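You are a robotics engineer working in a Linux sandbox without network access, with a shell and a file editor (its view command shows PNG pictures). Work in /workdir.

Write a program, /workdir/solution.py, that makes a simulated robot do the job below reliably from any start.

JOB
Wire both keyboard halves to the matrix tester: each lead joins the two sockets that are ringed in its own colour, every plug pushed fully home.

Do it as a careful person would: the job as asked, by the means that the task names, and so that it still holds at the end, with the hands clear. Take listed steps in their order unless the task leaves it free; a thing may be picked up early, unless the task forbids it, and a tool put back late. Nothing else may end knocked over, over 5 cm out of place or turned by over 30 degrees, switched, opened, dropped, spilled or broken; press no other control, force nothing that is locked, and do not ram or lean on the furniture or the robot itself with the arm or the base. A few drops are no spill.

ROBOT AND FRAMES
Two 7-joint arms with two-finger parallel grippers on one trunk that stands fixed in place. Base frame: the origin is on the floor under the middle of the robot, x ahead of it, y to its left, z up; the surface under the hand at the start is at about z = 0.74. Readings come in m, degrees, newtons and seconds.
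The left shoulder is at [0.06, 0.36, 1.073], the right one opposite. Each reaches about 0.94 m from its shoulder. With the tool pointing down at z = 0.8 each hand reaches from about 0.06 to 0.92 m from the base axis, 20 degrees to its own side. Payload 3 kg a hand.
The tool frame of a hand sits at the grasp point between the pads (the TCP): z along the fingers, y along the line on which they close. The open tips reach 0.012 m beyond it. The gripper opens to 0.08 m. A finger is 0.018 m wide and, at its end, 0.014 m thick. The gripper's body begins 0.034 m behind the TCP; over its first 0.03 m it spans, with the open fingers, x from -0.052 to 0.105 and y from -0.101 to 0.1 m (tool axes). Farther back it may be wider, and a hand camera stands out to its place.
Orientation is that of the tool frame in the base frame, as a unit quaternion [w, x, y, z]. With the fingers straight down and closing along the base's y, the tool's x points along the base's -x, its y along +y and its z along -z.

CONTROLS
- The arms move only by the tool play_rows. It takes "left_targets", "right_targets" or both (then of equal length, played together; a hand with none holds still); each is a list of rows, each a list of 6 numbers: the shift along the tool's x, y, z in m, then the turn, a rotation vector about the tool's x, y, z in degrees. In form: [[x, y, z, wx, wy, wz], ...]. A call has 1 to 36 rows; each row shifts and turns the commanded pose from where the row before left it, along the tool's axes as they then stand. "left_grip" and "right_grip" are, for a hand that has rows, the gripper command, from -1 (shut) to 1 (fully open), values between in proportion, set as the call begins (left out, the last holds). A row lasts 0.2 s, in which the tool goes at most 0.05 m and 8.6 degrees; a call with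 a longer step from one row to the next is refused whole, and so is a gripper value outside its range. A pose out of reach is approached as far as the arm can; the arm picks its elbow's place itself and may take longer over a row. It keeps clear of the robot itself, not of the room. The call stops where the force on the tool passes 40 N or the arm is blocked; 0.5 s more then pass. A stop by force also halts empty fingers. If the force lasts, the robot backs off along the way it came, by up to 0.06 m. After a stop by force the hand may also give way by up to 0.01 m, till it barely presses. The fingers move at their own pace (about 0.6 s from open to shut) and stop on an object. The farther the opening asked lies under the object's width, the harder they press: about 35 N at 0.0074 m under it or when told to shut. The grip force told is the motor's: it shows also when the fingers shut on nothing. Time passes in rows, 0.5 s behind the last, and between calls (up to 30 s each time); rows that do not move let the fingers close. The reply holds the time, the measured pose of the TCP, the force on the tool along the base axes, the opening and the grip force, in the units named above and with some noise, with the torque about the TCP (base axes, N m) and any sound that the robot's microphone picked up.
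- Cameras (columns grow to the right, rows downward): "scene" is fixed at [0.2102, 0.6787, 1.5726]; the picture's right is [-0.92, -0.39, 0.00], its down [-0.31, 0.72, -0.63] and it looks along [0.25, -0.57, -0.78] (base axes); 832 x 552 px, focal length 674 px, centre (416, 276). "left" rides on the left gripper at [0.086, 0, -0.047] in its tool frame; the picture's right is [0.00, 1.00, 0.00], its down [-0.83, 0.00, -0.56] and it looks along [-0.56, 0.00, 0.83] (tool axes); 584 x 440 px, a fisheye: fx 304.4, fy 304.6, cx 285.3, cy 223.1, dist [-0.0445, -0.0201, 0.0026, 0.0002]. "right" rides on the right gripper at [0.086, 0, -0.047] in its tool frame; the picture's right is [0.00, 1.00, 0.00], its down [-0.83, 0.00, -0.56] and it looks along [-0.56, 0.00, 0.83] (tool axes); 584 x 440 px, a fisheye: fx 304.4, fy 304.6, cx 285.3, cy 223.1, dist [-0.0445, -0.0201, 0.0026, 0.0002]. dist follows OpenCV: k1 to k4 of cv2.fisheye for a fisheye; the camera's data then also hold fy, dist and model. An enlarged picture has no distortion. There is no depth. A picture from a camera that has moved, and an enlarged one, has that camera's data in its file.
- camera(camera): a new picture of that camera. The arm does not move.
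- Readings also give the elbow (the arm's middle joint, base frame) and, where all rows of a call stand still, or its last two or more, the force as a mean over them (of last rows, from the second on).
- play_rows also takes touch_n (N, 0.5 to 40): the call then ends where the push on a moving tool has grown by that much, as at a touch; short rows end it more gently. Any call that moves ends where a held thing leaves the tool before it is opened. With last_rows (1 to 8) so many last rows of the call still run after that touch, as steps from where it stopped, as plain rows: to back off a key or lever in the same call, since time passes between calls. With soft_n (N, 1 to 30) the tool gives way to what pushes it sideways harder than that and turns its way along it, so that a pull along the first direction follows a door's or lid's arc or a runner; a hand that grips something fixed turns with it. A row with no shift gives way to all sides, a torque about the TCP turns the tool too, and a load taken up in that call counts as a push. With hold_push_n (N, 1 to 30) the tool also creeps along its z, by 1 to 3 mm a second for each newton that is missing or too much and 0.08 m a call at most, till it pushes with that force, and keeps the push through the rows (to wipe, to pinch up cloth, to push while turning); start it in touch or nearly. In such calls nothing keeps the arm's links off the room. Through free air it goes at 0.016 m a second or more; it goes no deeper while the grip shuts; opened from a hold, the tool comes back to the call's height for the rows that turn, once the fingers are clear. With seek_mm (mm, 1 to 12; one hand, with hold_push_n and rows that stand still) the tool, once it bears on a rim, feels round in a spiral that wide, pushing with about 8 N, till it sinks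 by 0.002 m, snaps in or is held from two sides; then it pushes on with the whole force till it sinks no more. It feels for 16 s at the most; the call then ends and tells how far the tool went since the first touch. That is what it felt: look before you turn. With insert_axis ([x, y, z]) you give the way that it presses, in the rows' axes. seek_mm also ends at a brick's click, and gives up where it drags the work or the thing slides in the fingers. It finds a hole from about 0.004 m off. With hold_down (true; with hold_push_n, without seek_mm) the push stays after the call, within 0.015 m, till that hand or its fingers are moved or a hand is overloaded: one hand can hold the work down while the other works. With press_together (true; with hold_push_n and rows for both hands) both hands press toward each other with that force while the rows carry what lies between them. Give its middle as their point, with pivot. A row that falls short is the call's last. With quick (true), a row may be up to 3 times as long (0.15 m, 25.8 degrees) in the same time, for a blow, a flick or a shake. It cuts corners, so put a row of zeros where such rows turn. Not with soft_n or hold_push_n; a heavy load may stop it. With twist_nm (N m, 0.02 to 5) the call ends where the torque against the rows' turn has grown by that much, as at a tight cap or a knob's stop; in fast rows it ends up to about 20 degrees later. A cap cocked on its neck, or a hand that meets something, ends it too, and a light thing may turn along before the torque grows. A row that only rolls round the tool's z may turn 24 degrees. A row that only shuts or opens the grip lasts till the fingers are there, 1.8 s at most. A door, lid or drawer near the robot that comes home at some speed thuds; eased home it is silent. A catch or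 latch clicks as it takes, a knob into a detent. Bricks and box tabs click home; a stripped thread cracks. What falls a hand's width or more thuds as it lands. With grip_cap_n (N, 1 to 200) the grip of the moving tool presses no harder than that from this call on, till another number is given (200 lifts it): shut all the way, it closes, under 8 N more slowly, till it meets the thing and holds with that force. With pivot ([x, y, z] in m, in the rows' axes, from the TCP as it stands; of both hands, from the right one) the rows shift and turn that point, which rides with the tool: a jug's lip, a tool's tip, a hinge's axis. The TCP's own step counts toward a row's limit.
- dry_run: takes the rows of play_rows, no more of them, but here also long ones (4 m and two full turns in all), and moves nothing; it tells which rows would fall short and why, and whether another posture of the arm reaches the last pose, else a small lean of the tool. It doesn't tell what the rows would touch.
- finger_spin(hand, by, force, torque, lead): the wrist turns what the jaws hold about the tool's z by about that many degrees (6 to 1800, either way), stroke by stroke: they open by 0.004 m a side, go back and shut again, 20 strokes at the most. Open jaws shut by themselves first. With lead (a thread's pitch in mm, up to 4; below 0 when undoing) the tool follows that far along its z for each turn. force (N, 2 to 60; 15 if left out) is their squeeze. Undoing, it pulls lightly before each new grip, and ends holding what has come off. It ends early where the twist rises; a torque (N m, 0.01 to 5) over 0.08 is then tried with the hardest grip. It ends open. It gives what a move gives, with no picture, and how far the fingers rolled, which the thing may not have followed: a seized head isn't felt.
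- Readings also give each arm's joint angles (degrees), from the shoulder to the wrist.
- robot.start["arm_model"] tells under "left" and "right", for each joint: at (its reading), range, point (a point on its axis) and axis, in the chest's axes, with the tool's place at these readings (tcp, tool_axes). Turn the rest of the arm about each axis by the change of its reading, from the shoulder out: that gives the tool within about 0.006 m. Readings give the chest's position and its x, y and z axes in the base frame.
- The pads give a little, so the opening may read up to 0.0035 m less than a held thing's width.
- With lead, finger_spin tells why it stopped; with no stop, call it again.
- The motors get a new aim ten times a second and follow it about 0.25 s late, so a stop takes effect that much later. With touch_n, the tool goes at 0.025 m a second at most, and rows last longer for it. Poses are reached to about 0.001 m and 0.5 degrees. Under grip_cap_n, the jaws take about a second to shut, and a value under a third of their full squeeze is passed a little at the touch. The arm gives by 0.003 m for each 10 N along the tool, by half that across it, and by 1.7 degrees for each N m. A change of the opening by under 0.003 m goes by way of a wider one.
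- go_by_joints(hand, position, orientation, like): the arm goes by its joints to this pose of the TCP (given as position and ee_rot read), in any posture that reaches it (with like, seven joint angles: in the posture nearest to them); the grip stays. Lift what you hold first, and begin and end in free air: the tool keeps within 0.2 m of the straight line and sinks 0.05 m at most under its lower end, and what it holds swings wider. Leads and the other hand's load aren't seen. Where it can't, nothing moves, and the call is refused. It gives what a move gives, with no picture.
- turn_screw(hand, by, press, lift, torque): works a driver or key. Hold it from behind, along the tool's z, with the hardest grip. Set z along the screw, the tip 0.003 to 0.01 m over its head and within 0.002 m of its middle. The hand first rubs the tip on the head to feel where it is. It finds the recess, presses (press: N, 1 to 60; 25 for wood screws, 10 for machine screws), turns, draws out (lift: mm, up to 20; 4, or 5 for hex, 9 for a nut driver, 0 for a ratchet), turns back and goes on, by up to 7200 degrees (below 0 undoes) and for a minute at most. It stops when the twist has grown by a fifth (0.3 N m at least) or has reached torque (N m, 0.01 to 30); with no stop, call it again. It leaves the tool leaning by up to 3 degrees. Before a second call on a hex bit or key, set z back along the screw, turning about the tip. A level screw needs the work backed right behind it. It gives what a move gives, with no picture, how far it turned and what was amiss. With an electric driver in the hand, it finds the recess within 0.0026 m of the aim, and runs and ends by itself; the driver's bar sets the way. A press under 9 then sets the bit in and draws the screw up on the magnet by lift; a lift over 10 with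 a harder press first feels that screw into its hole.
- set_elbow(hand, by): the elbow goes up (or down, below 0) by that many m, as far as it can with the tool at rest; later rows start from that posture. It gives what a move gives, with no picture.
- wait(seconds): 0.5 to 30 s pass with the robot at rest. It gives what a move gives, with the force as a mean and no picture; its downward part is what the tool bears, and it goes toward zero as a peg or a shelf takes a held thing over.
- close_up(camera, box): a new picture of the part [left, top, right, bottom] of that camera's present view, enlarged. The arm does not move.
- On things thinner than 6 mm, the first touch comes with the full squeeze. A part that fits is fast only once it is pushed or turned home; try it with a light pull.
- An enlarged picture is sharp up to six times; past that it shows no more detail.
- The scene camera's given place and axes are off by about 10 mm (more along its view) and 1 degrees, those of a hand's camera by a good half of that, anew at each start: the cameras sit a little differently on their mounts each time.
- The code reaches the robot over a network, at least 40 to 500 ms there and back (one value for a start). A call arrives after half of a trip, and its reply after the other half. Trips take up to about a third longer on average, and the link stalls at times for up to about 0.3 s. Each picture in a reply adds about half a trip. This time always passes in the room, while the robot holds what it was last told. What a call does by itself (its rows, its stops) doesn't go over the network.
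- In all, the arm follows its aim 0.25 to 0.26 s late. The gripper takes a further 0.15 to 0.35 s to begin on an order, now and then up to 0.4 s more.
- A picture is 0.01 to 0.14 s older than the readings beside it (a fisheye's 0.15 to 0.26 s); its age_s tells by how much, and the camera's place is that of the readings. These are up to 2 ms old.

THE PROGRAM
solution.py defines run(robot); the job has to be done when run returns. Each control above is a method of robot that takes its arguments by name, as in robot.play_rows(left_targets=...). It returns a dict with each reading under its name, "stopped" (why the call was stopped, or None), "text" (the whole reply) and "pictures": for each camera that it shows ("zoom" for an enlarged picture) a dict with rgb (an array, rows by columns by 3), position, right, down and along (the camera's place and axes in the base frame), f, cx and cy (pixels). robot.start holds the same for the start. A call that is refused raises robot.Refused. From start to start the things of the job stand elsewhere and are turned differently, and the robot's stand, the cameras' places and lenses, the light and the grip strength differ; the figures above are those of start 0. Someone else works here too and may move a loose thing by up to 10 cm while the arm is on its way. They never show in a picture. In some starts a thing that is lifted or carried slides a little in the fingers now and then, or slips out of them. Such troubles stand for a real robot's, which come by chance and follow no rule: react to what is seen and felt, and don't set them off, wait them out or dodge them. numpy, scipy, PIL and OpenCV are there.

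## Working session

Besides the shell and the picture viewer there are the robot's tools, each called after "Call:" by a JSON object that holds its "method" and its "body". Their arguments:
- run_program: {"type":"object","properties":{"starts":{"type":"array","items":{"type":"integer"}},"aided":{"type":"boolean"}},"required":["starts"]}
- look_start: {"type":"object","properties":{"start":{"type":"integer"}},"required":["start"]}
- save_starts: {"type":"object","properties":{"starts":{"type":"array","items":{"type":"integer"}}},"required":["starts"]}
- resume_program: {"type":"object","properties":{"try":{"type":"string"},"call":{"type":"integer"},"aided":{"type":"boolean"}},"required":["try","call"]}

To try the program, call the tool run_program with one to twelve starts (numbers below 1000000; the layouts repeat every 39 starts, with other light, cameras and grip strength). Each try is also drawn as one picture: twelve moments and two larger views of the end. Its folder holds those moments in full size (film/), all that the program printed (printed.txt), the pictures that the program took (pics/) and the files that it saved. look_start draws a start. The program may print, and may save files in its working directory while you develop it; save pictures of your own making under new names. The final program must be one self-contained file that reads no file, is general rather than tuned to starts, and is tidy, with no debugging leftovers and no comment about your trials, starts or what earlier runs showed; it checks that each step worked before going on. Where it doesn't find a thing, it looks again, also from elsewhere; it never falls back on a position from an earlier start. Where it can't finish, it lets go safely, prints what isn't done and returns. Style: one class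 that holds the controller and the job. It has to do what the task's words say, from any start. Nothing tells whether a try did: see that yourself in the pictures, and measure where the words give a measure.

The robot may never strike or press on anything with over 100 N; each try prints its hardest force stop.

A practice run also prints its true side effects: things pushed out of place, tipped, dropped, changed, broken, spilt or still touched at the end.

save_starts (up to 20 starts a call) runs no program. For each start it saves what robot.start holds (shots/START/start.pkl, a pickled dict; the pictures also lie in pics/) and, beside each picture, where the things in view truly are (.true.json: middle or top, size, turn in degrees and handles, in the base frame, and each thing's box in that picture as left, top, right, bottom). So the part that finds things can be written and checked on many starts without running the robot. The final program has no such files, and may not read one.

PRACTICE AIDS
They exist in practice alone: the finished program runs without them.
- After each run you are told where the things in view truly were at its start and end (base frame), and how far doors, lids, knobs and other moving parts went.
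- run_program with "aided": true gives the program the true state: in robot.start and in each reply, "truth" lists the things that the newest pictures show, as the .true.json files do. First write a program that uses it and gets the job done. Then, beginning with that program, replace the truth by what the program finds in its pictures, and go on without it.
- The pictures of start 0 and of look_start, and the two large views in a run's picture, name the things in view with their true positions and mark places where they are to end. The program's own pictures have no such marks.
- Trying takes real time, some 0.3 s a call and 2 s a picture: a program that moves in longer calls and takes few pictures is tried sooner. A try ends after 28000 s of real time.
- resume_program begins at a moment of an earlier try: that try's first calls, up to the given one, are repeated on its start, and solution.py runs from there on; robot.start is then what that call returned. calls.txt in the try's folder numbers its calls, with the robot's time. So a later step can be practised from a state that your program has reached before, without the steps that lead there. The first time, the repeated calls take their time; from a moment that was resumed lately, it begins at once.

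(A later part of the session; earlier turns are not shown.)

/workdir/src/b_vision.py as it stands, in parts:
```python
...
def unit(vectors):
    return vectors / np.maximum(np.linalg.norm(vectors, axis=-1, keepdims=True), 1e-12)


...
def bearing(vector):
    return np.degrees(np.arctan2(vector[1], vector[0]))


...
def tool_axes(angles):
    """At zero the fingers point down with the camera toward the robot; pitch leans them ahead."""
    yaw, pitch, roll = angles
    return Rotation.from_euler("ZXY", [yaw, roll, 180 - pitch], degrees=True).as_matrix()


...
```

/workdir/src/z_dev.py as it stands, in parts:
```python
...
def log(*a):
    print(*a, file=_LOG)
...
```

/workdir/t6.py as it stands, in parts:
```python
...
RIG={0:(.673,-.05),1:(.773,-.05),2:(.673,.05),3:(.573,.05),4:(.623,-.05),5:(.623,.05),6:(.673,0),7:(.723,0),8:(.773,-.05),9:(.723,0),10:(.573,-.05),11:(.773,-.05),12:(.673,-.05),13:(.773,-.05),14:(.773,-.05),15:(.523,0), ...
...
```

```bash
cd /workdir; cat src/d_job.py
```

```text
# ---------------------------------------------------------------------------- the job

class Setback(Exception):
    """A step did not work out."""


class Wiring:
    """The controller and the job.  One hand works at a time, while the other is parked."""

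    def __init__(self, robot):
        self.robot = robot
        self.readings = dict(robot.start)
        self.hand = "right"
        self.aim = np.zeros(6)
        self.aim = self.pose()
        self.held = None
        self.snapped = False
        self.mount = {hand: np.zeros(6) for hand in SIDE}
        self.table = {}
        self.bench = None
        self.sockets = []
        self.tried = []

    # ------------------------------------------------------------------------ moving and seeing

    def call(self, control, **arguments):
        reply = getattr(self.robot, control)(**arguments)
        self.readings.update(reply)
        self.snapped |= "snap" in reply["text"]
        return reply

    def reading(self, name):
        return self.readings[f"{self.hand}_{name}"]

    def pose(self):
        """The measured pose, with its yaw counted the way the wrist has turned."""
        w, x, y, z = self.reading("ee_rot")
        yaw, roll, lean = Rotation.from_quat([x, y, z, w]).as_euler("ZXY", degrees=True)
        near = self.aim[3:]
        return np.r_[self.reading("position"), near + wrap([yaw, 180 - lean, roll] - near)]

    def play(self, *poses, step=0.04, still=0, opening=None, **guard):
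        """Moves through the poses; tells whether that ended without a stop."""
        rows = make_rows(self.aim, poses, step) + [[0.0] * 6] * still
        if opening is not None:
            guard[self.hand + "_grip"] = opening / 0.04 - 1
        start, self.aim = self.aim, poses[-1]
        for first in range(0, len(rows), 36):
            guard[self.hand + "_targets"] = rows[first:first + 36]
            if self.call("play_rows", **guard)["stopped"]:
                self.aim = (start + poses[-1]) / 2
                self.aim = self.pose()
                return False
        return True

    def move(self, *poses, **options):
        """Moves through free air, and checks that the hand got there with what it holds."""
        free = self.play(*poses, **options)
        if self.held and self.reading("width") < BARREL_RADIUS:
            raise Setback("the plug has left the fingers")
        miss = np.abs(self.pose() - poses[-1])
        if not free or miss[:3].max() > 0.008 or miss[3:].max() > 4:
            self.aim = self.pose()
            raise Setback(f"the {self.hand} hand did not get there: {self.readings['stopped']}")

    def steer(self, pose, **options):
        """A short move that also makes up for the arm's present error."""
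        return self.play(self.aim + pose - self.pose(), **options)

    def reaches(self, *poses):
        rows = make_rows(self.aim, poses, 0.2, 30)
        return "fall short" not in self.robot.dry_run(**{self.hand + "_targets": rows})["text"]

    def untwist(self):
        """Brings an elbow that has wandered sideways back over the shoulder and the wrist."""
        joints = np.array(self.reading("joint angles"))
        if abs(joints[2]) > 15:
            joints[[0, 2, 4]] = joints[0] + joints[2] * np.cos(np.radians(joints[1])), 0, 0
            with contextlib.suppress(self.robot.Refused):
                self.call("go_by_joints", hand=self.hand, position=self.reading("position"),
                          orientation=self.reading("ee_rot"), like=joints.tolist())
                self.aim = self.pose()

    def at_height(self, pose, height):
        return np.r_[pose[:2], self.bench.origin[2] + height, pose[3:]]

    def over_open_table(self, height):
        """The pose at that height nearest to the present one, away from boxes, edge and wall."""
        u, d, _ = to_bench(self.bench, self.aim[:3])
        spot = to_base(self.bench, np.clip(u, -0.44, 0.44), np.clip(d, 0.14, 0.21), height)
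        return np.r_[spot, self.aim[3:5], 0]

    def park(self):
        self.move(PARKED * [1, SIDE[self.hand], 1, 1, 1, 1])

    def use(self, hand):
        if hand != self.hand:
            self.park()
            self.hand = hand
            self.aim = self.pose()

    def picture(self, box=None):
        if box:
            picture = self.call("close_up", camera=self.hand, box=box)["pictures"]["zoom"]
        else:
            picture = self.call("camera", camera=self.hand)["pictures"][self.hand]
        return {**picture, "rgb": np.asarray(picture["rgb"], np.float32)}

    def view(self, box=None):
        return read_colours(make_view(self.picture(box), self.mount[self.hand]),
                            self.table[self.hand])

    # ------------------------------------------------------------------------ finding the sockets

    def find_sockets(self):
        benches, sockets, seen = [], [], []
        for hand, side in SIDE.items():
            socket_u = SOCKET_U[SOCKET_U * side > 0]
            for x, y in ((0.45, 0.15), (0.6, 0.1), (0.35, 0.2), (0.55, 0.3)):
                found = self.attempt(self.calibrate_hand, hand, (x, y * side, 1.05), socket_u)
                if found:
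                    break
            else:
                raise Setback(f"the {hand} sockets were not found")
            bench, colours = found
            benches.append(bench)
            seen += [chroma(np.median(colour, 0), self.table[hand]) for colour in colours]
            sockets += [Record(hand=hand, u=u, centre=to_base(bench, u, 0, SOCKET_H), seated=False,
                               tails=[]) for u in socket_u]
        unlike = np.linalg.norm(np.array(seen)[:, None] - np.repeat(TINT_CHROMA, 2, 0), axis=-1)
        for socket, column in zip(sockets, linear_sum_assignment(unlike ** 2)[1]):
            socket.colour = column // 2
        for socket, other in itertools.permutations(sockets, 2):
            if socket.colour == other.colour:
                socket.mate = other
        left, right = (to_base(bench, side * BOX_U / 2, 0)
                       for bench, side in zip(benches, SIDE.values()))
        self.bench = Record(origin=(left + right) / 2, yaw=bearing(left - right) - 90)
        self.sockets = sockets

    def calibrate_hand(self, hand, lookout, socket_u):
        """Finds the boxes from a lookout, then looks at the rings from several sides."""
        self.use(hand)
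        self.move(np.r_[lookout, 0, 0, 0], still=1, opening=0.08)
        bench = find_bench(make_view(self.picture(), np.zeros(6)))
        if not bench:
            raise Setback("the boxes are not in view")
        middle = to_base(bench, socket_u.mean(), 0, SOCKET_H)
        pictures = []
        for way, dip, distance, yaw, pitch in RING_LOOKS:
            camera = middle - distance * heading(bench.yaw + way, -dip)
            self.move(look_pose(camera, bench.yaw + yaw, pitch), still=2)
            pictures.append(self.picture())
        bench, self.mount[hand], colours = calibrate(pictures, bench, socket_u)
        if min(map(len, colours)) < 3:
            raise Setback("not all of the rings were seen well")
        view = make_view(pictures[-1], self.mount[hand])
        spots = grid(socket_u.mean() + spread(0.12, 0.004), np.arange(0.03, 0.2, 0.004))
        self.table[hand] = np.median(sample(view, view.rgb, to_base(bench, *spots.T)), 0)
        return bench, colours

    # ------------------------------------------------------------------------ choosing a plug

    def seated_u(self):
        return np.array([socket.u for socket in self.sockets if socket.seated])

    def survey(self, hand, u, d):
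        """Looks down on the table before the boxes."""
        self.use(hand)
        camera = to_base(self.bench, u * SIDE[hand], d, 0.32)
        self.move(look_pose(camera, self.bench.yaw, -20), still=1, opening=0.08)
        self.untwist()
        limits = sorted(SIDE[hand] * (u + np.array([-0.36, 0.38])))
        return make_chart(self.view(), self.bench, limits, (0.004, 0.33))

    def loose_plugs(self, chart, colour):
        """The plugs of a colour on the chart, but for those that are in their sockets."""
        taken = [project(chart.view, socket.centre - BARREL / 2 * heading(self.bench.yaw))
                 for socket in self.sockets if socket.seated and socket.colour == colour]
        return [plug for plug in find_plugs(chart, colour)
                if all(np.linalg.norm(project(chart.view, plug.middle) - pixel) > 20
                       for pixel in taken)]

    def choices(self, chart, sockets):
        """The grasps that would fill one of the sockets.  Leads near the boxes come first."""
        choices = []
        for colour in {socket.colour for socket in sockets}:
            plugs = self.loose_plugs(chart, colour)
            lane = chart.ds @ chart.leads[colour].sum(1) / (chart.leads[colour].sum() + 1)
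            for socket in (socket for socket in sockets if plugs and socket.colour == colour):
                landing = (None if socket.mate.seated
                           else best_landing(chart, socket, self.seated_u()))
                for plug in plugs:
                    grasp = cheapest(grasps(self.bench, plug, socket, self.seated_u()))
                    if grasp:
                        near = clutter(chart, plug)
                        tries = sum(np.linalg.norm(plug.middle - spot) < 0.01
                                    for spot in self.tried)
                        grasp.landing, grasp.crossed = landing, near.across
                        grasp.doubtful = near.blocked or tries > 1
                        grasp.cost += (40 * lane + 2 * near.beside + 6 * near.across + 4 * tries
                                       + 30 * grasp.doubtful + (landing.cost if landing else 0))
                        choices.append(grasp)
        return [grasp for grasp in choices if grasp.cost < np.inf]

    def urgent(self, choices):
        """The choices for leads that other leads, once wired, could bury."""
        places = [(grasp.plug.colour, *to_bench(self.bench, grasp.plug.middle))
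                  for grasp in choices if not grasp.doubtful]
        safe = {colour for colour, u, d, _ in places if abs(u) > BOX_U or d > LOOPS_D}
        return [grasp for grasp in choices if not grasp.doubtful and grasp.plug.colour not in safe]

    def urgent_and_on_top(self, choices):
        return [grasp for grasp in self.urgent(choices) if not grasp.crossed]

    # ------------------------------------------------------------------------ picking and carrying

    def pick(self, grasp):
        """Takes a lying plug after a closer look."""
        self.tried.append(grasp.plug.middle)
        self.use(grasp.hand)
        above = self.at_height(grasp.pose, TRAVEL_H)
        if not self.reaches(above, grasp.pose):
            raise Setback("the plug is out of reach")
        self.move(above, still=1, opening=OPENING)
        view = self.view()
        plug = fit_plug(view, grasp.plug.colour, grasp.plug.middle, grasp.plug.yaw, 0.012, 30)
        poses = [other.pose for other in grasps(self.bench, plug, grasp.socket, self.seated_u())
                 if other.hand == self.hand and abs(other.pose[3] - above[3]) < 60]
        if plug.match < PLUG_MATCH or not poses:
            raise Setback("the plug does not lie as it was seen")
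        u, d, _ = to_bench(self.bench, plug.middle)
        chart = make_chart(view, self.bench, (u - 0.04, u + 0.04), (d - 0.04, d + 0.04))
        if clutter(chart, plug).blocked and not grasp.doubtful:
            raise Setback("something is in the fingers' way")
        self.come_down(min(poses, key=lambda pose: abs(pose[4] - above[4])))
        self.close_on_plug(plug.middle + BARREL / 2 * heading(plug.yaw), heading(plug.yaw))

    def come_down(self, pose):
        """Lowers the open fingers around a plug, slowly at the end and no farther than a touch."""
        self.move(shifted(pose, 0.012 * UP), step=0.005, touch_n=6)
        if self.steer(shifted(pose, 0.003 * UP), step=0.002, touch_n=3):
            self.steer(pose, step=0.001, touch_n=3)
        if self.pose()[2] > pose[2] + 2.5 * CABLE_RADIUS:
            raise Setback("the hand met something on its way down")

    def close_on_plug(self, nose, axis):
        """Shuts the fingers on the plug with that nose and axis, and notes how they hold it."""
        if not self.play(self.aim, opening=0):
            self.play(shifted(self.aim, 0.001 * UP), still=3, opening=0)
        if not 0.009 < self.reading("width") < 0.0128:
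            raise Setback("the fingers did not close on one plug")
        pose = self.pose()
        centred = tool_axes(pose[3:]) * [1, 0, 1]
        self.held = Record(nose=(nose - pose[:3]) @ centred, axis=unit(axis @ centred))

    def open_fingers(self):
        self.held = None
        self.play(self.aim, opening=OPENING)

    def unplug(self, socket, gap):
        """Draws the plug out of a socket and holds it before that."""
        hold = cheapest(holds(self.bench, socket))
        ahead = heading(self.bench.yaw)
        self.use(hold.hand)
        pose = socket_pose(self.bench, socket, hold.pitch, gap)
        self.move(self.at_height(pose, TRAVEL_H), opening=OPENING)
        self.come_down(pose)
        try:
            self.close_on_plug(socket.centre - gap * ahead, ahead)
        finally:
            socket.seated = not self.held and self.reading("width") > BARREL_RADIUS
        self.move(shifted(self.aim, (gap - STANDOFF) * ahead), step=0.005)

    def carry(self, socket, landing):
        """Brings the held plug before its socket; a free tail is laid down on the way."""
        pitch = self.aim[4]
        before = socket_pose(self.bench, socket, pitch, STANDOFF)
        self.move(shifted(self.aim, 0.012 * UP), step=0.01)
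        if landing:
            path = [np.r_[landing.point + reach * heading(landing.yaw)
                          + (height - BARREL_RADIUS) * UP, landing.yaw, pitch, 0]
                    for reach, height in LAYING]
            self.move(self.at_height(self.aim, TRAVEL_H), self.over_open_table(HANG_H), path[0],
                      step=0.025, still=4)
            self.move(*path[1:], self.at_height(before, TRAVEL_H), before, step=0.02)
        else:
            slack = 0.02 * unit((socket.mate.centre - self.aim[:3]) * [1, 1, 0])
            self.move(self.at_height(shifted(self.aim, slack), TRAVEL_H),
                      self.at_height(before, TRAVEL_H), before, step=0.025)

    # ------------------------------------------------------------------------ plugging in

    def insert(self, socket):
        """Plugs in what the hand holds before a socket, and lifts the hand away."""
        ahead, across = heading(self.bench.yaw + np.array([0, 90]))
        for aside, up in HOLE_SEARCH:
            home, nose = self.home_pose(socket)
            home = shifted(home, aside * across + up * UP)
            if self.enter(home):
                if self.press_home(home):
                    socket.seated = True
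                    self.open_fingers()
                    self.move(self.at_height(self.aim, TRAVEL_H))
                    return
                if nose < SHORTEST_NOSE and self.way_to(home) < PIN / 2:
                    front = socket.centre - self.way_to(home) * ahead
                    self.open_fingers()
                    self.steer(shifted(self.pose(), (nose - GRIP_BEHIND_NOSE) * ahead), step=0.005)
                    self.close_on_plug(front, ahead)
            self.move(shifted(self.aim, (self.way_to(home) - STANDOFF) * ahead), step=0.006)
        raise Setback("the plug does not go in")

    def home_pose(self, socket):
        """Looks at the held plug: the pose that has it home, and how far its nose stands out."""
        pose = self.pose()
        axes = tool_axes(pose[3:])
        expected = Record(nose=pose[:3] + axes @ self.held.nose, axis=axes @ self.held.axis)
        plug = fit_held(self.view(BETWEEN_FINGERS), expected)
        if plug.match < HELD_MATCH:
            raise Setback("the plug is not seen well between the fingers")
        nose, axis = (plug.nose - pose[:3]) @ axes, plug.axis @ axes
        level = pose[4] - np.degrees(np.arcsin(plug.axis[2]))
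        options = []
        for pitch in np.arange(-9, 23):
            angles = (self.bench.yaw, pitch, 0)
            tip = tool_axes(angles) @ (nose + PIN * axis)
            home = np.r_[socket.centre + PIN * heading(self.bench.yaw) - tip, angles]
            options.append(Record(pose=home, cost=abs(pitch - level) + 2 * strain(self.hand, home)))
        best = cheapest(options)
        if best.cost > 12 or abs(best.pose[4] - level) > 7:
            raise Setback("the plug sits askew between the fingers")
        return best.pose, -nose[0]

    def way_to(self, pose):
        return (pose - self.pose())[:3] @ heading(self.bench.yaw)

    def push(self):
        return -np.dot(self.reading("force"), heading(self.bench.yaw))

    def enter(self, home):
        """Lines the pin up with the hole and eases it in; tells whether it went in."""
        ahead = heading(self.bench.yaw)
        lined_up = shifted(home, -(PIN + 0.004) * ahead)
        for _ in range(4):
            self.steer(lined_up, step=0.008, touch_n=7)
            if np.linalg.norm(np.cross((lined_up - self.pose())[:3], ahead)) < 0.0006:
                break
        for _ in range(2):
            free = self.steer(shifted(home, (0.005 - PIN) * ahead), step=0.0012, still=2, touch_n=9)
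            if self.way_to(home) < PIN - (0.002 if free and self.push() < 7 else 0.004):
                return True
        return False

    def press_home(self, home):
        """Pushes the plug till it has snapped in and bears on the socket, then eases off."""
        ahead = heading(self.bench.yaw)
        self.snapped = False
        self.play(shifted(self.aim, (self.way_to(home) + 0.005) * ahead), step=0.003, still=2)
        for force in (20, 30):
            if not (self.snapped and self.push() > 12):
                self.play(shifted(self.aim, (force - self.push()) / STIFFNESS * ahead), still=2)
        bears = self.push() > 12 and self.way_to(home) < 0.005
        self.play(shifted(self.aim, -max(self.push() - 2, 0) / STIFFNESS * ahead), step=0.003)
        return self.snapped and bears

    def let_go(self):
        """Lays down what the hand may hold, and lifts the hand clear."""
        if self.held and self.reading("width") > BARREL_RADIUS:
            height = max(self.aim[2] - self.bench.origin[2], 0.06)
            for _ in range(2):
                if self.play(self.over_open_table(height), self.over_open_table(0.04), step=0.02):
                    break
                self.untwist()
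            self.play(self.at_height(self.aim, 0.015), step=0.002, touch_n=3)
        self.open_fingers()
        self.play(shifted(self.aim, max(TABLE_Z + TRAVEL_H - self.aim[2], 0) * UP))

    # ------------------------------------------------------------------------ the whole

    def attempt(self, step, *arguments):
        """Does a step and gives its result; after a setback it lets go and gives None."""
        try:
            return step(*arguments)
        except (Setback, self.robot.Refused) as setback:
            print("Setback:", setback)
            self.let_go()
            return None

    def wire_one(self, hand, select):
        """Goes one plug further on a hand's side; gives False if there is nothing to do."""
        free = [socket for socket in self.sockets if socket.hand == hand and not socket.seated]
        wanted = [socket for socket in free
                  if socket.mate.seated and len(socket.mate.tails) < 3] or free
        begun = next((socket.mate for socket in wanted if socket.mate.seated), None)
        if not free:
            return False
        charts, choices = [], []
        for look in TABLE_LOOKS:
            charts.append(self.survey(hand, *look))
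            choices += self.choices(charts[-1], wanted)
            if select and not begun:
                choices = select(choices)
                if not choices:
                    return False
            grasp = cheapest(choices)
            if grasp and not grasp.doubtful:
                break
        if begun and (not grasp or grasp.doubtful and len(begun.tails) < 3):
            socket, landing = begun, best_landing(charts[0], begun, self.seated_u())
            if landing.cost == np.inf:
                raise Setback("there is no room to lay the lead down")
            self.unplug(socket, 0)
        elif grasp:
            socket, landing = grasp.socket, grasp.landing
            self.pick(grasp)
        else:
            raise Setback("no plug can be taken")
        self.carry(socket, landing)
        self.insert(socket)
        if landing:
            socket.tails.append(landing.tail)
        return True

    def wire_side(self, hand, select=None):
        """Wires the leads on a hand's side, or only those that select leaves to choose from."""
        for _ in range(14):
            if self.attempt(self.wire_one, hand, select) is False:
                return

    def replug(self, socket, gap):
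        self.unplug(socket, gap)
        self.insert(socket)

    def inspect(self, hand, u):
        """Looks at four sockets and sees to any plug that is not home; tells if all four were."""
        self.use(hand)
        self.move(look_pose(to_base(self.bench, u, 0.13, 0.17), self.bench.yaw, 0), still=2,
                  opening=0.08)
        view = self.view(FOUR_SOCKETS)
        well = True
        for socket in (socket for socket in self.sockets if abs(socket.u - u) < 0.06):
            gap = seat_gap(view, socket, self.bench.yaw)
            if gap is None or gap > 0.0015:
                well = False
                if socket.seated:
                    self.attempt(self.replug, socket, gap or 0)
            else:
                socket.seated = True
        return well

    def wire_all(self):
        """Tells whether every plug was seen to be home in the end."""
        self.find_sockets()
        for hand, select in (("right", self.urgent_and_on_top), ("left", self.urgent),
                             ("right", self.urgent)):
            self.wire_side(hand, select)
        for _ in range(4):
            for hand in SIDE:
                self.wire_side(hand)
            if all([self.attempt(self.inspect, hand, SIDE[hand] * u)
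                    for hand in reversed(SIDE) for u in (0.261, 0.075)]):
                return True
        return False

    def work(self):
        done = self.attempt(self.wire_all)
        self.attempt(self.park)
        if done:
            print("All eight leads are wired.")
        else:
            wired = {COLOURS[socket.colour] for socket in self.sockets
                     if socket.seated and socket.mate.seated}
            print("The job is not done.  Leads not wired:",
                  ", ".join(colour for colour in COLOURS if colour not in wired)
                  or "none, but not every plug was seen to be home")


def run(robot):
    Wiring(robot).work()
```

View /workdir/start0/pics/000_scene.png

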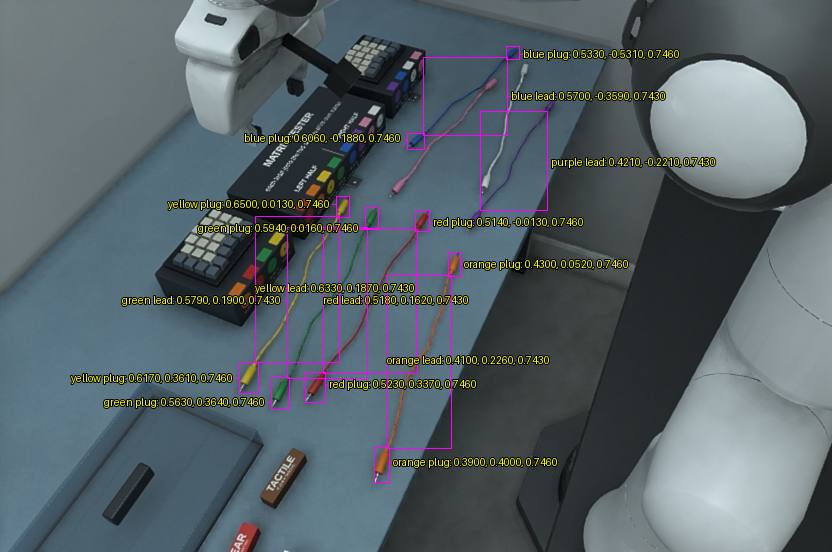

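```bash
cd /workdir; python3 summ.py 012; grep -n "STOP" runs/012_start{3,5}/log.txt | cut -c1-330 | head -20; cat show.sh
```

```text
012_start1 t=822 z0=0.7403 tries 1111111111111111 held>=0.75 gap -0.4..0.8/16 [#15 calibrate_hand not all of the rings were seen well]
012_start3 t=941 z0=0.7402 tries 1111111111111111 held>=0.86 gap -0.6..0.4/16 STOP:carry#85 [#85 carry the right hand did not get there: stopped in row 34 (right ha] STOP:let_go#86 STOP:carry#323 [#323 carry the right hand did not get there: stopped in row 19 (right ha] STOP:carry#339 [#339 carry the right hand did not get there: stopped in row 12 (right ha]
012_start4 t=741 z0=0.7399 tries 1111111111111111 held>=0.73 gap -0.8..0.2/16
012_start5 t=968 z0=0.7397 tries 1111111111111111 held>=0.86 gap -0.6..0.2/16 STOP:carry#296 [#296 carry the right hand did not get there: stopped in row 29 (right ha] STOP:carry#356 [#356 carry the right hand did not get there: stopped in row 22 (right ha] STOP:carry#371 [#371 carry the right hand did not get there: stopped in row 20 (right ha] STOP:carry#386 [#386 carry the right hand did not get there: stopped in row 22 (right ha]
012_start7 t=841 z0=0.7396 tries 1111111111111111 held>=0.76 gap -0.4..0.4/16
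012_start9 t=750 z0=0.7399 tries 1111111111111111 held>=0.80 gap -0.4..0.8/16
012_start10 t=796 z0=0.7399 tries 1111111111111111 held>=0.60 gap -0.2..1.0/16 [#211 carry the right hand did not get there: None] thud#214 [#216 park the right hand did not get there: None]
012_start13 t=775 z0=0.7401 tries 1111111111111111 held>=0.82 gap -1.4..0.8/16 [#15 calibrate_hand not all of the rings were seen well]
012_start14 t=736 z0=0.7400 tries 1111111111111111 held>=0.79 gap -0.4..0.8/16 F40:pick#233
012_start17 t=800 z0=0.7397 tries 1111111111111111 held>=0.81 gap -0.6..0.2/16
012_start18 t=740 z0=0.7399 tries 1111111111111111 held>=0.82 gap -0.4..1.0/16
012_start19 t=787 z0=0.7402 tries 1111111111111111 held>=0.45 gap -0.6..0.8/16
runs/012_start3/log.txt:119:  #85 t=186/320 r 36 rows (0.4460 -0.2835 1.1393 40.3 0.5 0.1) err [-3.7  5.  -0.9] F [0.2, 0.6, -0.2] w 0.0106 j3=-18 ey=-0.43 STOP row 34 (right hand): the arm was blocked (forearm on something outside); the commanded po 
runs/012_start3/log.txt:122:  #86 t=188/322 r 19 rows (0.4421 -0.2817 1.1380 40.3 0.1 -0.0) err [ 10.1   1.8 357.8] F [0.3, 0.8, -0.2] w 0.0106 j3=-17 ey=-0.43 STOP row 2 (right hand): the arm was blocked (forearm on something outside); the commanded pos 
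runs/012_start3/log.txt:498:  #323 t=703/1230 r 27 rows (0.3781 -0.1258 1.1379 98.5 0.2 0.1) err [-54.9 121.1  -2.3] F [-0.6, -0.4, 0.4] w 0.0108 j3=-16 ey=-0.45 STOP row 19 (right hand): the arm was blocked; the commanded pose is now the measured one 
runs/012_start3/log.txt:522:  #339 t=743/1290 r 24 rows (0.3847 -0.1925 0.9915 100.3 -0.0 0.4) err [ -48.3   54.4 -148.7] F [0.2, -0.3, 0.7] w 0.0104 j3=-18 ey=-0.43 STOP row 12 (right hand): the arm was blocked (forearm on something outside); the commanded po 
runs/012_start5/log.txt:193:  #127 t=278/463 l 4 rows (0.4247 0.4108 0.7522 85.9 0.2 0.0) err [-0.1  0.8 -1. ] F [0.3, -0.2, -0.5] w 0.0188 j3=-1 ey=0.37 ch_n=3 STOP row 4 (left hand): the force on the tool changed by as much as was asked; the commanded p 
runs/012_start5/log.txt:255:  #165 t=362/611 l 3 rows (0.3298 0.0515 0.7523 -96.0 0.0 -0.2) err [ 0.3  2.8 -0.9] F [-0.4, -0.1, 0.1] w 0.0189 j3=5 ey=0.23 ch_n=3 STOP row 3 (left hand): the force on the tool changed by as much as was asked; the commanded p 
runs/012_start5/log.txt:387:  #248 t=547/930 r 4 rows (0.4871 -0.1330 0.7523 91.8 0.2 -0.1) err [ 0.4 -1.5  0.6] F [0.4, -0.1, 1.7] w 0.019 j3=3 ey=-0.27 ch_n=3 STOP row 4 (right hand): the force on the tool changed by as much as was asked; the commanded  
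runs/012_start5/log.txt:460:  #296 t=650/1111 r 36 rows (0.4810 -0.3356 1.1411 -17.8 -0.5 -0.1) err [ -1.4 -52.4   1.4] F [-0.5, -0.6, 1.0] w 0.0112 j3=-22 ey=-0.42 STOP row 29 (right hand): the arm was blocked (forearm on something outside); the commanded po 
runs/012_start5/log.txt:552:  #356 t=779/1334 r 33 rows (0.4247 -0.2427 1.1384 -8.9 -0.0 0.3) err [-25.2  26.   -1.3] F [0.7, 0.8, 0.1] w 0.0109 j3=-11 ey=-0.43 STOP row 22 (right hand): the arm was blocked (forearm on something outside); the commanded po 
runs/012_start5/log.txt:575:  #371 t=814/1384 r 36 rows (0.4197 -0.2398 1.1414 -47.5 -0.5 0.2) err [-22.4  24.6   1.7] F [-0.7, 0.8, 0.0] w 0.011 j3=-10 ey=-0.43 STOP row 20 (right hand): the arm was blocked (forearm on something outside); the commanded po 
runs/012_start5/log.txt:598:  #386 t=848/1427 r 35 rows (0.4192 -0.1957 1.1410 -25.1 0.2 0.0) err [-22.9  68.7   1.3] F [-0.4, 0.3, -0.4] w 0.0115 j3=-16 ey=-0.44 STOP row 22 (right hand): the arm was blocked (forearm on something outside); the commanded po 
show () 
{ 
    sed -n "/#$2 /,/#$3 /p" runs/$1/log.txt | grep -v "truth \[\]" | sed -E 's/ j3=.* ey=[-0-9.]+//; s/\((left|right) hand\): the force on the tool//; s/ t=([0-9]+)\/[0-9]+/ t\1/; s/ cpu [0-9.]+//' | cut -c1-165
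}
```

```bash
cd /workdir; ls runs/012_start5 runs/012_start5/film; sed -n 290,300p runs/012_start5/calls.txt | cut -c1-250; python3 - <<'E'
import pickle
s=pickle.load(open('shots/5/start.pkl','rb'))
print(s['arm_model']['right'])
E
```

```text
runs/012_start5:
calls.txt
film
film.png
log.txt
pics
printed.txt
solution.py
state.pkl

runs/012_start5/film:
00_0s.png
01_34s.png
02_78s.png
03_106s.png
04_162s.png
05_212s.png
06_296s.png
07_373s.png
08_523s.png
09_659s.png
10_872s.png
11_968s.png
290 631.6 s camera
291 636.1 s play_rows
292 638.1 s play_rows
293 639.5 s play_rows
294 640.9 s play_rows
295 642.1 s play_rows
296 650.3 s play_rows
297 655.2 s play_rows
298 658.6 s play_rows
299 660.0 s play_rows
300 661.4 s play_rows
{'at': [9.57, 4.95, 4.59, 120.27, -0.48, 54.8, 14.42], 'range': [[-164.0, 164.0], [-99.0, 99.0], [-164.0, 164.0], [6.0, 174.0], [-164.0, 164.0], [-33.0, 179.0], [-209.0, 119.0]], 'point': [[0.06, -0.36, 0.0], [0.06, -0.36, 0.0], [0.0869, -0.3555, 0.3148], [0.1666, -0.3353, 0.3077], [0.5167, -0.246, 0.1538], [0.5167, -0.246, 0.1538], [0.6019, -0.2241, 0.0468]], 'axis': [[0.0, 0.0, 1.0], [-0.1663, 0.9861, 0.0], [0.085, 0.0143, 0.9963], [-0.2443, 0.9697, 0.0069], [0.7914, 0.2035, -0.5765], [-0.249, 0.9685, 0.0], [-0.0001, 0.0, -1.0]], 'slides': [False, False, False, False, False, False, False], 'tcp': [0.6019, -0.2241, -0.0532], 'tool_axes': [[-1.0, 0.0, 0.0001], [0.0, 1.0, 0.0], [-0.0001, 0.0, -1.0]]}
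```

View /workdir/runs/012_start5/film/09_659s.png

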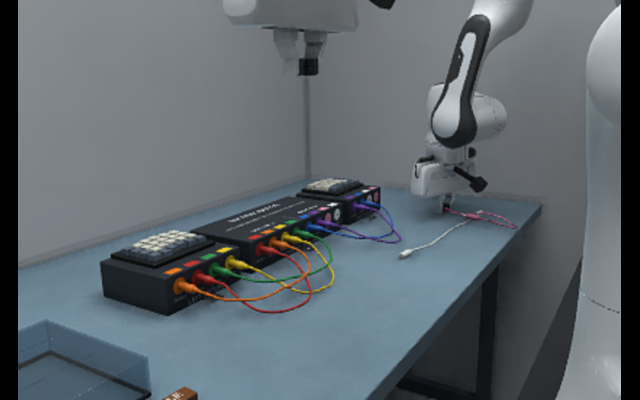

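View /workdir/runs/012_start5/film/00_0s.png

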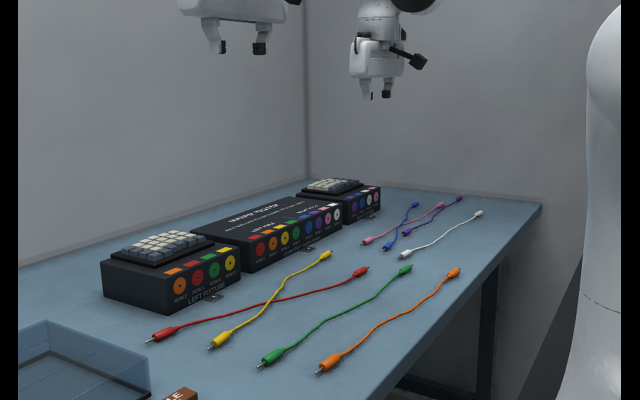

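```bash
cd /workdir; python3 - <<'E'
import re
for run in ('012_start5',):
    last=None
    for line in open(f'runs/{run}/log.txt'):
        if line.startswith('>'): last=line.split()[1]
        m=re.match(r'\s+#(\d+) t=\S+ r (\d+) rows \((.*?)\).*j3=(\S+) ey=(\S+)',line)
        if m and int(m[2])>8 and int(m[1])>230: print(m[1],last,m[2],m[3],'j3',m[4],'ey',m[5], 'STOP' if 'STOP' in line else '')
        if 'go_by' in line: print(line.strip()[:30])
E
```

```text
#35 go_by_joints {}
#62 go_by_joints {}
#101 go_by_joints {}
#140 go_by_joints {}
#179 go_by_joints {}
#223 go_by_joints {}
233 carry 24 0.5710 0.0261 0.7836 -0.1 0.3 0.0 j3 -3 ey -0.20 
236 insert 10 0.5970 0.0282 0.7839 -0.2 0.9 -0.3 j3 -3 ey -0.19 
244 pick 15 0.4873 -0.1341 0.8406 91.5 -0.4 0.1 j3 7 ey -0.30 
246 pick 16 0.4872 -0.1346 0.7657 91.3 -0.5 0.0 j3 3 ey -0.27 
251 carry 36 0.4124 0.0455 1.1394 -51.8 0.0 -0.4 j3 31 ey -0.31 
253 carry 31 0.5683 -0.1574 0.7838 -0.3 0.1 -0.3 j3 19 ey -0.33 
259 insert 10 0.5961 -0.1580 0.7851 -0.1 -0.3 0.2 j3 19 ey -0.33 
#265 go_by_joints {}
268 pick 18 0.3871 0.0672 0.8390 111.8 -0.1 0.1 j3 22 ey -0.24 
270 pick 16 0.3879 0.0679 0.7640 111.8 -0.1 0.1 j3 16 ey -0.21 
275 carry 21 0.5700 -0.0082 0.7848 0.3 0.1 -0.0 j3 -2 ey -0.21 
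281 insert 10 0.5968 -0.0084 0.7853 0.5 0.2 0.1 j3 -2 ey -0.21 
289 pick 16 0.5036 -0.3795 0.8404 -93.7 0.2 0.0 j3 -17 ey -0.35 
291 pick 16 0.5043 -0.3786 0.7659 -95.1 0.2 0.0 j3 -10 ey -0.33 
296 carry 36 0.4810 -0.3356 1.1411 -17.8 -0.5 -0.1 j3 -22 ey -0.42 STOP
297 let_go 20 0.4813 -0.3358 0.7790 -17.8 -0.5 -0.1 j3 -17 ey -0.30 
298 let_go 13 0.4826 -0.3363 0.7555 -17.8 -0.3 -0.2 j3 -12 ey -0.30 
#302 go_by_joints {}
305 pick 15 0.4338 -0.0033 0.8393 86.4 0.2 -0.5 j3 15 ey -0.26 
307 pick 16 0.4346 -0.0021 0.7635 86.2 0.3 -0.4 j3 10 ey -0.23 
312 carry 36 0.4107 -0.0300 1.1395 -51.8 -0.1 0.2 j3 28 ey -0.33 
314 carry 31 0.5703 -0.2300 0.7853 -0.2 0.1 0.0 j3 18 ey -0.36 
320 insert 10 0.5976 -0.2300 0.7850 -0.2 -3.2 -0.0 j3 20 ey -0.36 
#326 go_by_joints {}
329 pick 19 0.3762 -0.0067 0.8407 120.0 0.4 -0.0 j3 21 ey -0.27 
331 pick 16 0.3751 -0.0060 0.7651 119.9 0.4 -0.0 j3 12 ey -0.23 
336 carry 23 0.5697 -0.0800 0.7837 0.3 -0.5 0.5 j3 -3 ey -0.24 
341 insert 10 0.5993 -0.0802 0.7851 0.2 -0.3 -0.1 j3 -5 ey -0.23 
349 pick 9 0.4097 -0.2285 0.8390 -38.5 -0.2 -0.2 j3 -6 ey -0.33 
351 pick 16 0.4097 -0.2287 0.7644 -40.0 -0.1 0.1 j3 -1 ey -0.29 
356 carry 33 0.4247 -0.2427 1.1384 -8.9 -0.0 0.3 j3 -11 ey -0.43 STOP
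357 let_go 19 0.4236 -0.2435 0.7797 -8.9 0.0 0.0 j3 -6 ey -0.29 
358 let_go 13 0.4242 -0.2425 0.7556 -8.9 -0.1 -0.0 j3 -4 ey -0.29 
364 pick 11 0.4182 -0.2379 0.8410 -55.9 0.1 0.2 j3 -16 ey -0.33 
366 pick 16 0.4181 -0.2376 0.7654 -54.4 0.1 0.1 j3 -5 ey -0.29 
371 carry 36 0.4197 -0.2398 1.1414 -47.5 -0.5 0.2 j3 -10 ey -0.43 STOP
372 let_go 20 0.4196 -0.2403 0.7807 -47.6 -0.5 0.3 j3 -7 ey -0.29 
373 let_go 13 0.4201 -0.2400 0.7560 -47.5 -0.5 0.2 j3 -2 ey -0.28 
376 survey 10 0.5161 -0.1505 0.9874 -0.1 -20.0 -0.1 j3 -14 ey -0.30 
379 pick 10 0.3745 -0.1726 0.8401 -49.9 -0.0 0.1 j3 -8 ey -0.32 
381 pick 16 0.3761 -0.1741 0.7654 -49.9 0.0 0.0 j3 -2 ey -0.26 
386 carry 35 0.4192 -0.1957 1.1410 -25.1 0.2 0.0 j3 -16 ey -0.44 STOP
387 let_go 20 0.4186 -0.1953 0.7803 -25.2 0.2 0.0 j3 -10 ey -0.27 
388 let_go 13 0.4194 -0.1957 0.7553 -25.1 0.2 0.0 j3 -6 ey -0.26 
#392 go_by_joints {}
397 pick 16 0.4125 -0.1986 0.7642 4.5 -0.2 -0.1 j3 1 ey -0.29 
402 carry 28 0.4426 -0.2644 1.1398 59.7 0.1 -0.1 j3 -12 ey -0.42 
403 carry 32 0.5693 -0.0441 0.7828 0.5 0.1 -0.2 j3 -14 ey -0.20 
406 insert 10 0.5963 -0.0438 0.7837 -0.3 0.0 -0.2 j3 -14 ey -0.19 
#412 go_by_joints {}
415 pick 19 0.4280 -0.2773 0.8393 -117.7 -0.3 -0.1 j3 -82 ey -0.12 
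417 pick 16 0.4289 -0.2756 0.7632 -117.7 -0.3 -0.1 j3 -62 ey -0.09 
422 carry 22 0.5688 -0.2655 0.7833 -0.5 0.3 0.5 j3 -50 ey -0.15 
425 insert 11 0.5974 -0.2659 0.7858 0.1 -1.1 -0.2 j3 -51 ey -0.16 
434 park 12 0.3994 -0.3786 1.0778 0.0 0.1 0.2 j3 -141 ey -0.17 
```

```bash
cd /workdir; cat t6.py | head -20; cat off.py; cat rec.py; cat summ.py; cat sub.py; . ./show.sh; show 012_start10 203 218
```

```text
from lib import *
RIG={0:(.673,-.05),1:(.773,-.05),2:(.673,.05),3:(.573,.05),4:(.623,-.05),5:(.623,.05),6:(.673,0),7:(.723,0),8:(.773,-.05),9:(.723,0),10:(.573,-.05),11:(.773,-.05),12:(.673,-.05),13:(.773,-.05),14:(.773,-.05),15:(.523,0),16:(.773,-.05),17:(.723,0),18:(.723,0),19:(.723,0)}
if __name__=='__main__':
  canvas=np.full((900,1800,3),40,np.uint8)
  for st in range(20):
    d=pickle.load(open(f'shots/{st}/start.pkl','rb')); fx,cy=RIG[st]
    Ts=[]
    for h,y0 in (('left',cy+0.42),('right',cy-0.02)):
        c=Cam(d['pictures'][h])
        im=plane(c,(fx-0.025,y0,0.744),(0,-1,0),(-1,0,0),400,270,0.001).astype(np.float32)
        ok=cv2.erode((im.max(-1)>12).astype(np.uint8),np.ones((9,9)))>0
        T=np.median(im[ok],0); Ts.append(T)
        L=np.log((cv2.GaussianBlur(im,(0,0),0.8).clip(0)[ok]+4)/(T+4))
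        col=im[ok].clip(0,255).astype(np.uint8)
        a=L[:,0]-L[:,1]; b=L[:,2]-L[:,1]; v=L[:,2]
        X=(350+a*220).astype(int).clip(0,899); Y=(300-b*250).astype(int).clip(0,899); canvas[Y,X]=col
        X=(1250+a*220).astype(int).clip(900,1799); Y=(300-v*300).astype(int).clip(0,899); canvas[Y,X]=col
    print(st,np.round(Ts).astype(int).tolist(),end='; ')
  for k in np.arange(-1,2.1,0.5):
    for x0 in (350,1250): cv2.line(canvas,(int(x0+k*220),0),(int(x0+k*220),899),(90,90,90),1)
import pickle,json,time,sys,glob,os
exec(open('/workdir/src/a_head.py').read()+open('/workdir/src/b_vision.py').read()+open('/workdir/src/c_plan.py').read()+open('/workdir/src/d_job.py').read())
from mont import mont
def loadpic(png):
    d=json.load(open(png[:-4]+'.json')); d['rgb']=cv2.imread(png)[...,::-1].astype(np.float32); return d
import re,ast
from off import *
np.set_printoptions(suppress=True,precision=2,linewidth=200)
def record(run):
    """pictures of a run in order, with call number, hand, pose, truth and context"""
    S=pickle.load(open(f'runs/{run}/state.pkl','rb'))
    files=[f for f in sorted(glob.glob(f'runs/{run}/pics/*.png'),key=lambda f:int(os.path.basename(f).split('_')[0])) if not os.path.basename(f).startswith('000_')]
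    out=[]; ctx=None; L=open(f'runs/{run}/log.txt').read().split('\n')
    for i,l in enumerate(L):
        if l.startswith('> '): ctx=l.split()[1]
        m=re.match(r"  #(\d+) (camera|close_up) (.*)",l)
        if m and len(out)<len(files):
            n=int(m[1]); hand=ast.literal_eval(m[3])['camera']
            tr=ast.literal_eval(L[i+1].strip()[6:]) if L[i+1].startswith('     truth') else []
            ev=[e for e in S['events'] if e[1]<n]
            out.append(Record(n=n,hand=hand,file=files[len(out)],ctx=ctx,truth=tr,pose=S['pics'].get(n,{}).get(hand),event=ev[-1] if ev else None,zoom=m[2]=='close_up'))
    return S,out
def getview(S,r): return read_colours(make_view(loadpic(r.file),S['mount'][r.hand]),S['table'][r.hand])
import sys,re,glob,pickle,numpy as np
from types import SimpleNamespace as Record
for run in sorted(glob.glob('runs/%s_start*'%sys.argv[1]),key=lambda r:int(r.split('start')[1])):
    L=open(run+'/log.txt').read().split('\n'); S=pickle.load(open(run+'/state.pkl','rb'))
    n=0; ctx=''; ev=[]; tries=[]; match=[]; gaps=[]; t=0
    for l in L:
        m=re.match(r'  #(\d+)( t=(\d+))?',l)
        if m: n=int(m[1]); t=int(m[3] or t)
        if l.startswith('> '): ctx=l.split()[1]
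        if l.startswith('> insert'): tries.append(0)
        if l.startswith('> unplug'): ev.append('unplug#%d'%n)
        if l.startswith('< enter'): tries[-1]+=1
        if l.startswith('< press_home False'): ev.append('nopress#%d'%n)
        if l.startswith('< fit_held'): match.append(float(re.search(r'match=([\d.e-]+)',l)[1]))
        if l.startswith('< seat_gap'): gaps.append(9 if 'None' in l else float(l.split()[2])*1e3)
        if 'STOP' in l and 'changed by as much' not in l: ev.append('%s:%s#%d'%('F40' if '40 N' in l else 'STOP',ctx,n))
        if l.startswith('!!'): ev.append('[#%d %s]'%(n,l[3:70]))
        if 'Traceback' in l: ev.append('CRASH')
        if re.search(r'thud|falls|lands',l): ev.append('thud#%d'%n)
    print(run[5:],'t=%d'%t,'z0=%.4f'%S['bench'].origin[2] if S.get('bench') else '','tries',''.join(map(str,tries)),'held>=%.2f'%min(match or [0]),'gap %.1f..%.1f/%d'%(min(gaps or [0]),max(gaps or [0]),len(gaps)),*ev)
def sub(path,a,b,cnt=1):
    path='/workdir/src/'+path
    s=open(path).read(); assert s.count(a)==cnt,(path,a,s.count(a)); open(path,'w').write(s.replace(a,b))
  #203 t424 r 22 rows (0.3212 0.3872 0.8401 110.0 10.1 0.0) err [-1.6 -0.9  0.2] F [0.2, 0.0, 0.5] w 0.0193 grip=-0.53  
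  #204 camera {'camera': 'right'}
     truth [([0.449, 0.068, 0.746], 90), ([0.32, 0.394, 0.746], 90)]
    fit {colour=orange middle=(0.3223 0.3913 0.7458) yaw=110 match=1}
  #205 t428 r 15 rows (0.3214 0.3877 0.7662 110.0 10.1 0.0) err [-2.4  0.6 -0.1] F [-0.7, -0.8, -0.3] w 0.0193 ch_n=6  
  #206 t430 r 5 rows (0.3231 0.3871 0.7576 110.0 10.1 0.0) err [-3.2  0.7  0.3] F [0.1, -0.2, 0.7] w 0.0193 ch_n=3  
  #207 t431 r 4 rows (0.3243 0.3871 0.7542 110.0 10.2 0.0) err [-2.7  0.7  0.2] F [0.4, -0.1, 0.3] w 0.0193 ch_n=3  
  #208 t433 r 1 rows (0.3244 0.3871 0.7543 110.0 10.2 0.0) err [-2.6  0.7  0.3] F [0.6, -1.0, 0.0] w 0.0109 grip=-1  
> carry {hand=left u=0.093 colour=orange} {cost=0 point=(0.4169 0.3617 0.7458) tail=(0.4184 0.3113 0.7458) yaw=-71.85}
  #209 t434 r 2 rows (0.3243 0.3861 0.7661 110.0 10.2 0.0) err [-2.7 -0.3  0.1] F [0.6, -0.5, 0.6] w 0.0109  
  #210 t435 r 36 rows (0.3260 0.3863 0.8496 -250.0 10.1 0.0) err [-115.8  100.6 -290.3] F [0.3, -0.3, -0.5] w 0.0109  
  #211 t436 r 7 rows (0.3230 0.3940 0.8493 99.1 10.2 0.2) err [-118.8  108.3 -290.6] F [1.2, 1.0, -0.2] w 0.0109  
!! carry the right hand did not get there: None
> let_go
  #212 t437 r 6 rows (0.3347 0.3928 0.8493 99.1 10.2 0.2) err [-27.6   2.8  69.4] F [0.0, -0.2, 0.3] w 0.0109  
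  #213 t440 r 13 rows (0.3347 0.3930 0.8239 99.1 10.2 0.2) err [-27.6   3.   69. ] F [-0.3, 0.4, 0.0] w 0.0109 ch_n=3  
  #214 t442 r 1 rows (0.3347 0.3930 0.8239 99.1 10.2 0.2) err [-27.6   3.   69. ] F [0.3, 0.5, -0.1] w 0.0187 grip=-0.53  thud
  #215 t443 r 3 rows (0.3349 0.3936 0.8533 99.1 10.1 0.0) err [-27.4   3.6  13.3] F [-0.1, 0.1, 0.0] w 0.0187  
> survey left 0.2 0.17
> park
  #216 t448 r 21 rows (0.3714 -0.3756 1.0951 -0.2 0.0 0.0) err [-28.6   4.4  15.1] F [-0.2, 0.5, 0.4] w 0.0187  
!! park the right hand did not get there: None
> let_go
  #217 t449 r 1 rows (0.3714 -0.3763 1.0953 -0.2 0.0 -0.3) err [ 0.  -0.7  0.2] F [0.1, 0.1, 1.5] w 0.0187 grip=-0.53  
  #218 t450 r 1 rows (0.3715 -0.3763 1.0953 -0.2 0.0 -0.3) err [ 0.1 -0.7  0.2] F [-0.2, 0.2, -1.1] w 0.0187  
```

```bash
cd /workdir; cat > arm.py <<'E'
from off import *
import re
np.set_printoptions(suppress=True,precision=3,linewidth=200)
_S=pickle.load(open('/workdir/shots/5/start.pkl','rb'))
CH=np.array([0,0,1.0728])
def fk(hand,q):
    m=_S['arm_model'][hand]; R=np.eye(3); t=np.zeros(3); P=[];A=[]
    for k in range(7):
        p=R@np.array(m['point'][k])+t; a=R@unit(np.array(m['axis'][k]))
        P.append(p+CH);A.append(a)
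        D=Rotation.from_rotvec(a*np.radians(q[k]-m['at'][k])).as_matrix()
        R=D@R; t=D@(t-p)+p
    return R@np.array(m['tcp'])+t+CH, R@np.array(m['tool_axes']).T, np.array(P),np.array(A)
def step(hand,q,pose,W=np.ones(7),it=4):
    for _ in range(it):
        p,R,P,A=fk(hand,q)
        e=np.r_[pose[:3]-p,Rotation.from_matrix(tool_axes(pose[3:])@R.T).as_rotvec()]
        J=np.r_[np.cross(A,p-P).T,A.T]
        q=q+np.degrees(W*(J.T@np.linalg.solve((J*W)@J.T+1e-6*np.eye(6),e)))
    return q
def follow(hand,q,start,poses,W=np.ones(7),trace=None):
    for pose in poses:
        n=int(max(np.linalg.norm((pose-start)[:3])/0.02,np.abs(pose-start)[3:].sum()/6,1))
        for p in np.linspace(start,pose,n+1)[1:]:
            q=step(hand,q,p,W,2)
            if trace is not None: trace.append(q)
        start=pose
    return q
def solve(hand,pose,like):
    def f(q):
        p,R,_,_=fk(hand,q)
        return np.r_[1e4*(pose[:3]-p),3e3*Rotation.from_matrix(tool_axes(pose[3:])@R.T).as_rotvec(),np.radians(q-like)]
    return least_squares(f,step(hand,np.array(like,float),pose,it=6)).x
if __name__=='__main__':
  for run,a,b in (('012_start5',262,296),('012_start5',324,356)):
    q=None
    for line in open(f'runs/{run}/log.txt'):
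        m=re.match(r'\s+#(\d+) t=\S+ r (\d+) rows \((.*?)\).*j3=(\S+) ey=(\S+)',line)
        g=re.match(r'\s+#(\d+) go_by',line)
        if g and a<=int(g[1])<=b:
            bear=bearing(pose[:3]-[0.06,-0.36,0]); q=solve('right',pose,np.array([bear,10,0,120,0,50,bear])); print('reset',q)
        if m:
            new=np.array(m[3].split(),float)
            if q is not None and int(m[1])<=b:
                q=follow('right',q,pose,[new])
                if int(m[2])>8: print(m[1],new[:4],'real',m[4],m[5],'sim %.0f %.2f'%(q[2],fk('right',q)[2][3][1]),q.round())
            pose=new
E
python3 arm.py
```

```text
reset [ 22.408   8.467  -0.198 118.28    7.69   72.081  18.76 ]
268 [  0.387   0.067   0.839 111.8  ] real 22 -0.24 sim 19 -0.24 [ 32.  22.  19. 129. -14.  31. -49.]
270 [  0.388   0.068   0.764 111.8  ] real 16 -0.21 sim 14 -0.20 [ 36.  33.  14. 127. -20.  23. -45.]
275 [ 0.57  -0.008  0.785  0.3  ] real -2 -0.21 sim -7 -0.19 [ 42.  38.  -7. 110.   8.  32.  29.]
281 [ 0.597 -0.008  0.785  0.5  ] real -2 -0.21 sim -7 -0.19 [ 40.  40.  -7. 105.   8.  35.  27.]
289 [  0.504  -0.38    0.84  -93.7  ] real -17 -0.35 sim -26 -0.34 [ 26.  11. -26. 148.  12.  23.  83.]
291 [  0.504  -0.379   0.766 -95.1  ] real -10 -0.33 sim -15 -0.32 [ 18.  24. -15. 144.  27.  14.  73.]
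296 [  0.481  -0.336   1.141 -17.8  ] real -22 -0.42 sim -24 -0.43 [ 31. -27. -24. 133. -11.  73.  31.]
reset [ 22.481   7.426  -0.299 119.458   7.609  71.238  18.262]
329 [  0.376  -0.007   0.841 120.   ] real 21 -0.27 sim 18 -0.26 [ 29.  14.  18. 142.  -9.  25. -66.]
331 [  0.375  -0.006   0.765 119.9  ] real 12 -0.23 sim 11 -0.23 [ 34.  26.  11. 140. -17.  15. -59.]
336 [ 0.57  -0.08   0.784  0.3  ] real -3 -0.24 sim -11 -0.21 [ 41.  34. -11. 119.  15.  29.  18.]
341 [ 0.599 -0.08   0.785  0.2  ] real -5 -0.23 sim -12 -0.21 [ 40.  37. -12. 113.  14.  32.  18.]
349 [  0.41   -0.229   0.839 -38.5  ] real -6 -0.33 sim -17 -0.33 [ 38.   2. -17. 161.   2.  18.  58.]
351 [  0.41   -0.229   0.764 -40.   ] real -1 -0.29 sim -6 -0.27 [ 31.  18.  -6. 157.  22.   5.  44.]
356 [ 0.425 -0.243  1.138 -8.9  ] real -11 -0.43 sim -21 -0.46 [ 43. -34. -21. 139. -12.  73.  38.]
```

```bash
cd /workdir; python3 - <<'E'
import re,glob,collections
from t6 import RIG
D=collections.defaultdict(list)
for run in sorted(glob.glob('runs/01[12]_start*')):
    st=int(run.split('start')[1]); last=None
    for line in open(f'{run}/log.txt'):
        if line.startswith('>'): last=line.split()[1]
        m=re.match(r'\s+#(\d+) t=\S+ r (\d+) rows \((.*?)\).*j3=(\S+) ey=(\S+)',line)
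        if m: D[last].append((float(m[5]),st,RIG[st],int(m[1]),m[4]))
for k,v in D.items(): print(k,len(v),[x for x in sorted(v)[:4]])
E
grep -h -o "fall[s]* short[^\"]*" -r runs/01*/printed.txt | head -3; grep -n -i "short" NOTES* *.md 2>/dev/null | head
```

```text
park 251 [(-0.43, 15, (0.523, 0), 77, '-20'), (-0.42, 3, (0.573, 0.05), 1, '-16'), (-0.42, 15, (0.523, 0), 376, '-17'), (-0.41, 2, (0.673, 0.05), 441, '-15')]
survey 169 [(-0.41, 10, (0.573, -0.05), 358, '-72'), (-0.38, 12, (0.673, -0.05), 51, '42'), (-0.37, 14, (0.773, -0.05), 266, '23'), (-0.37, 18, (0.723, 0), 270, '34')]
pick 777 [(-0.44, 11, (0.773, -0.05), 224, '20'), (-0.44, 11, (0.773, -0.05), 225, '19'), (-0.44, 11, (0.773, -0.05), 226, '19'), (-0.43, 11, (0.773, -0.05), 222, '29')]
carry 465 [(-0.52, 10, (0.573, -0.05), 349, '-38'), (-0.46, 4, (0.623, -0.05), 42, '-31'), (-0.46, 4, (0.623, -0.05), 300, '-31'), (-0.46, 4, (0.623, -0.05), 301, '-32')]
insert 1268 [(-0.45, 12, (0.673, -0.05), 44, '28'), (-0.45, 12, (0.673, -0.05), 45, '28'), (-0.45, 12, (0.673, -0.05), 46, '27'), (-0.45, 12, (0.673, -0.05), 47, '27')]
inspect 40 [(-0.36, 11, (0.773, -0.05), 358, '6'), (-0.35, 1, (0.773, -0.05), 388, '3'), (-0.35, 4, (0.623, -0.05), 374, '4'), (-0.35, 8, (0.773, -0.05), 417, '4')]
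let_go 39 [(-0.43, 3, (0.573, 0.05), 86, '-17'), (-0.41, 10, (0.573, -0.05), 217, '-11'), (-0.41, 10, (0.573, -0.05), 218, '-11'), (-0.34, 3, (0.573, 0.05), 91, '-4')]
```

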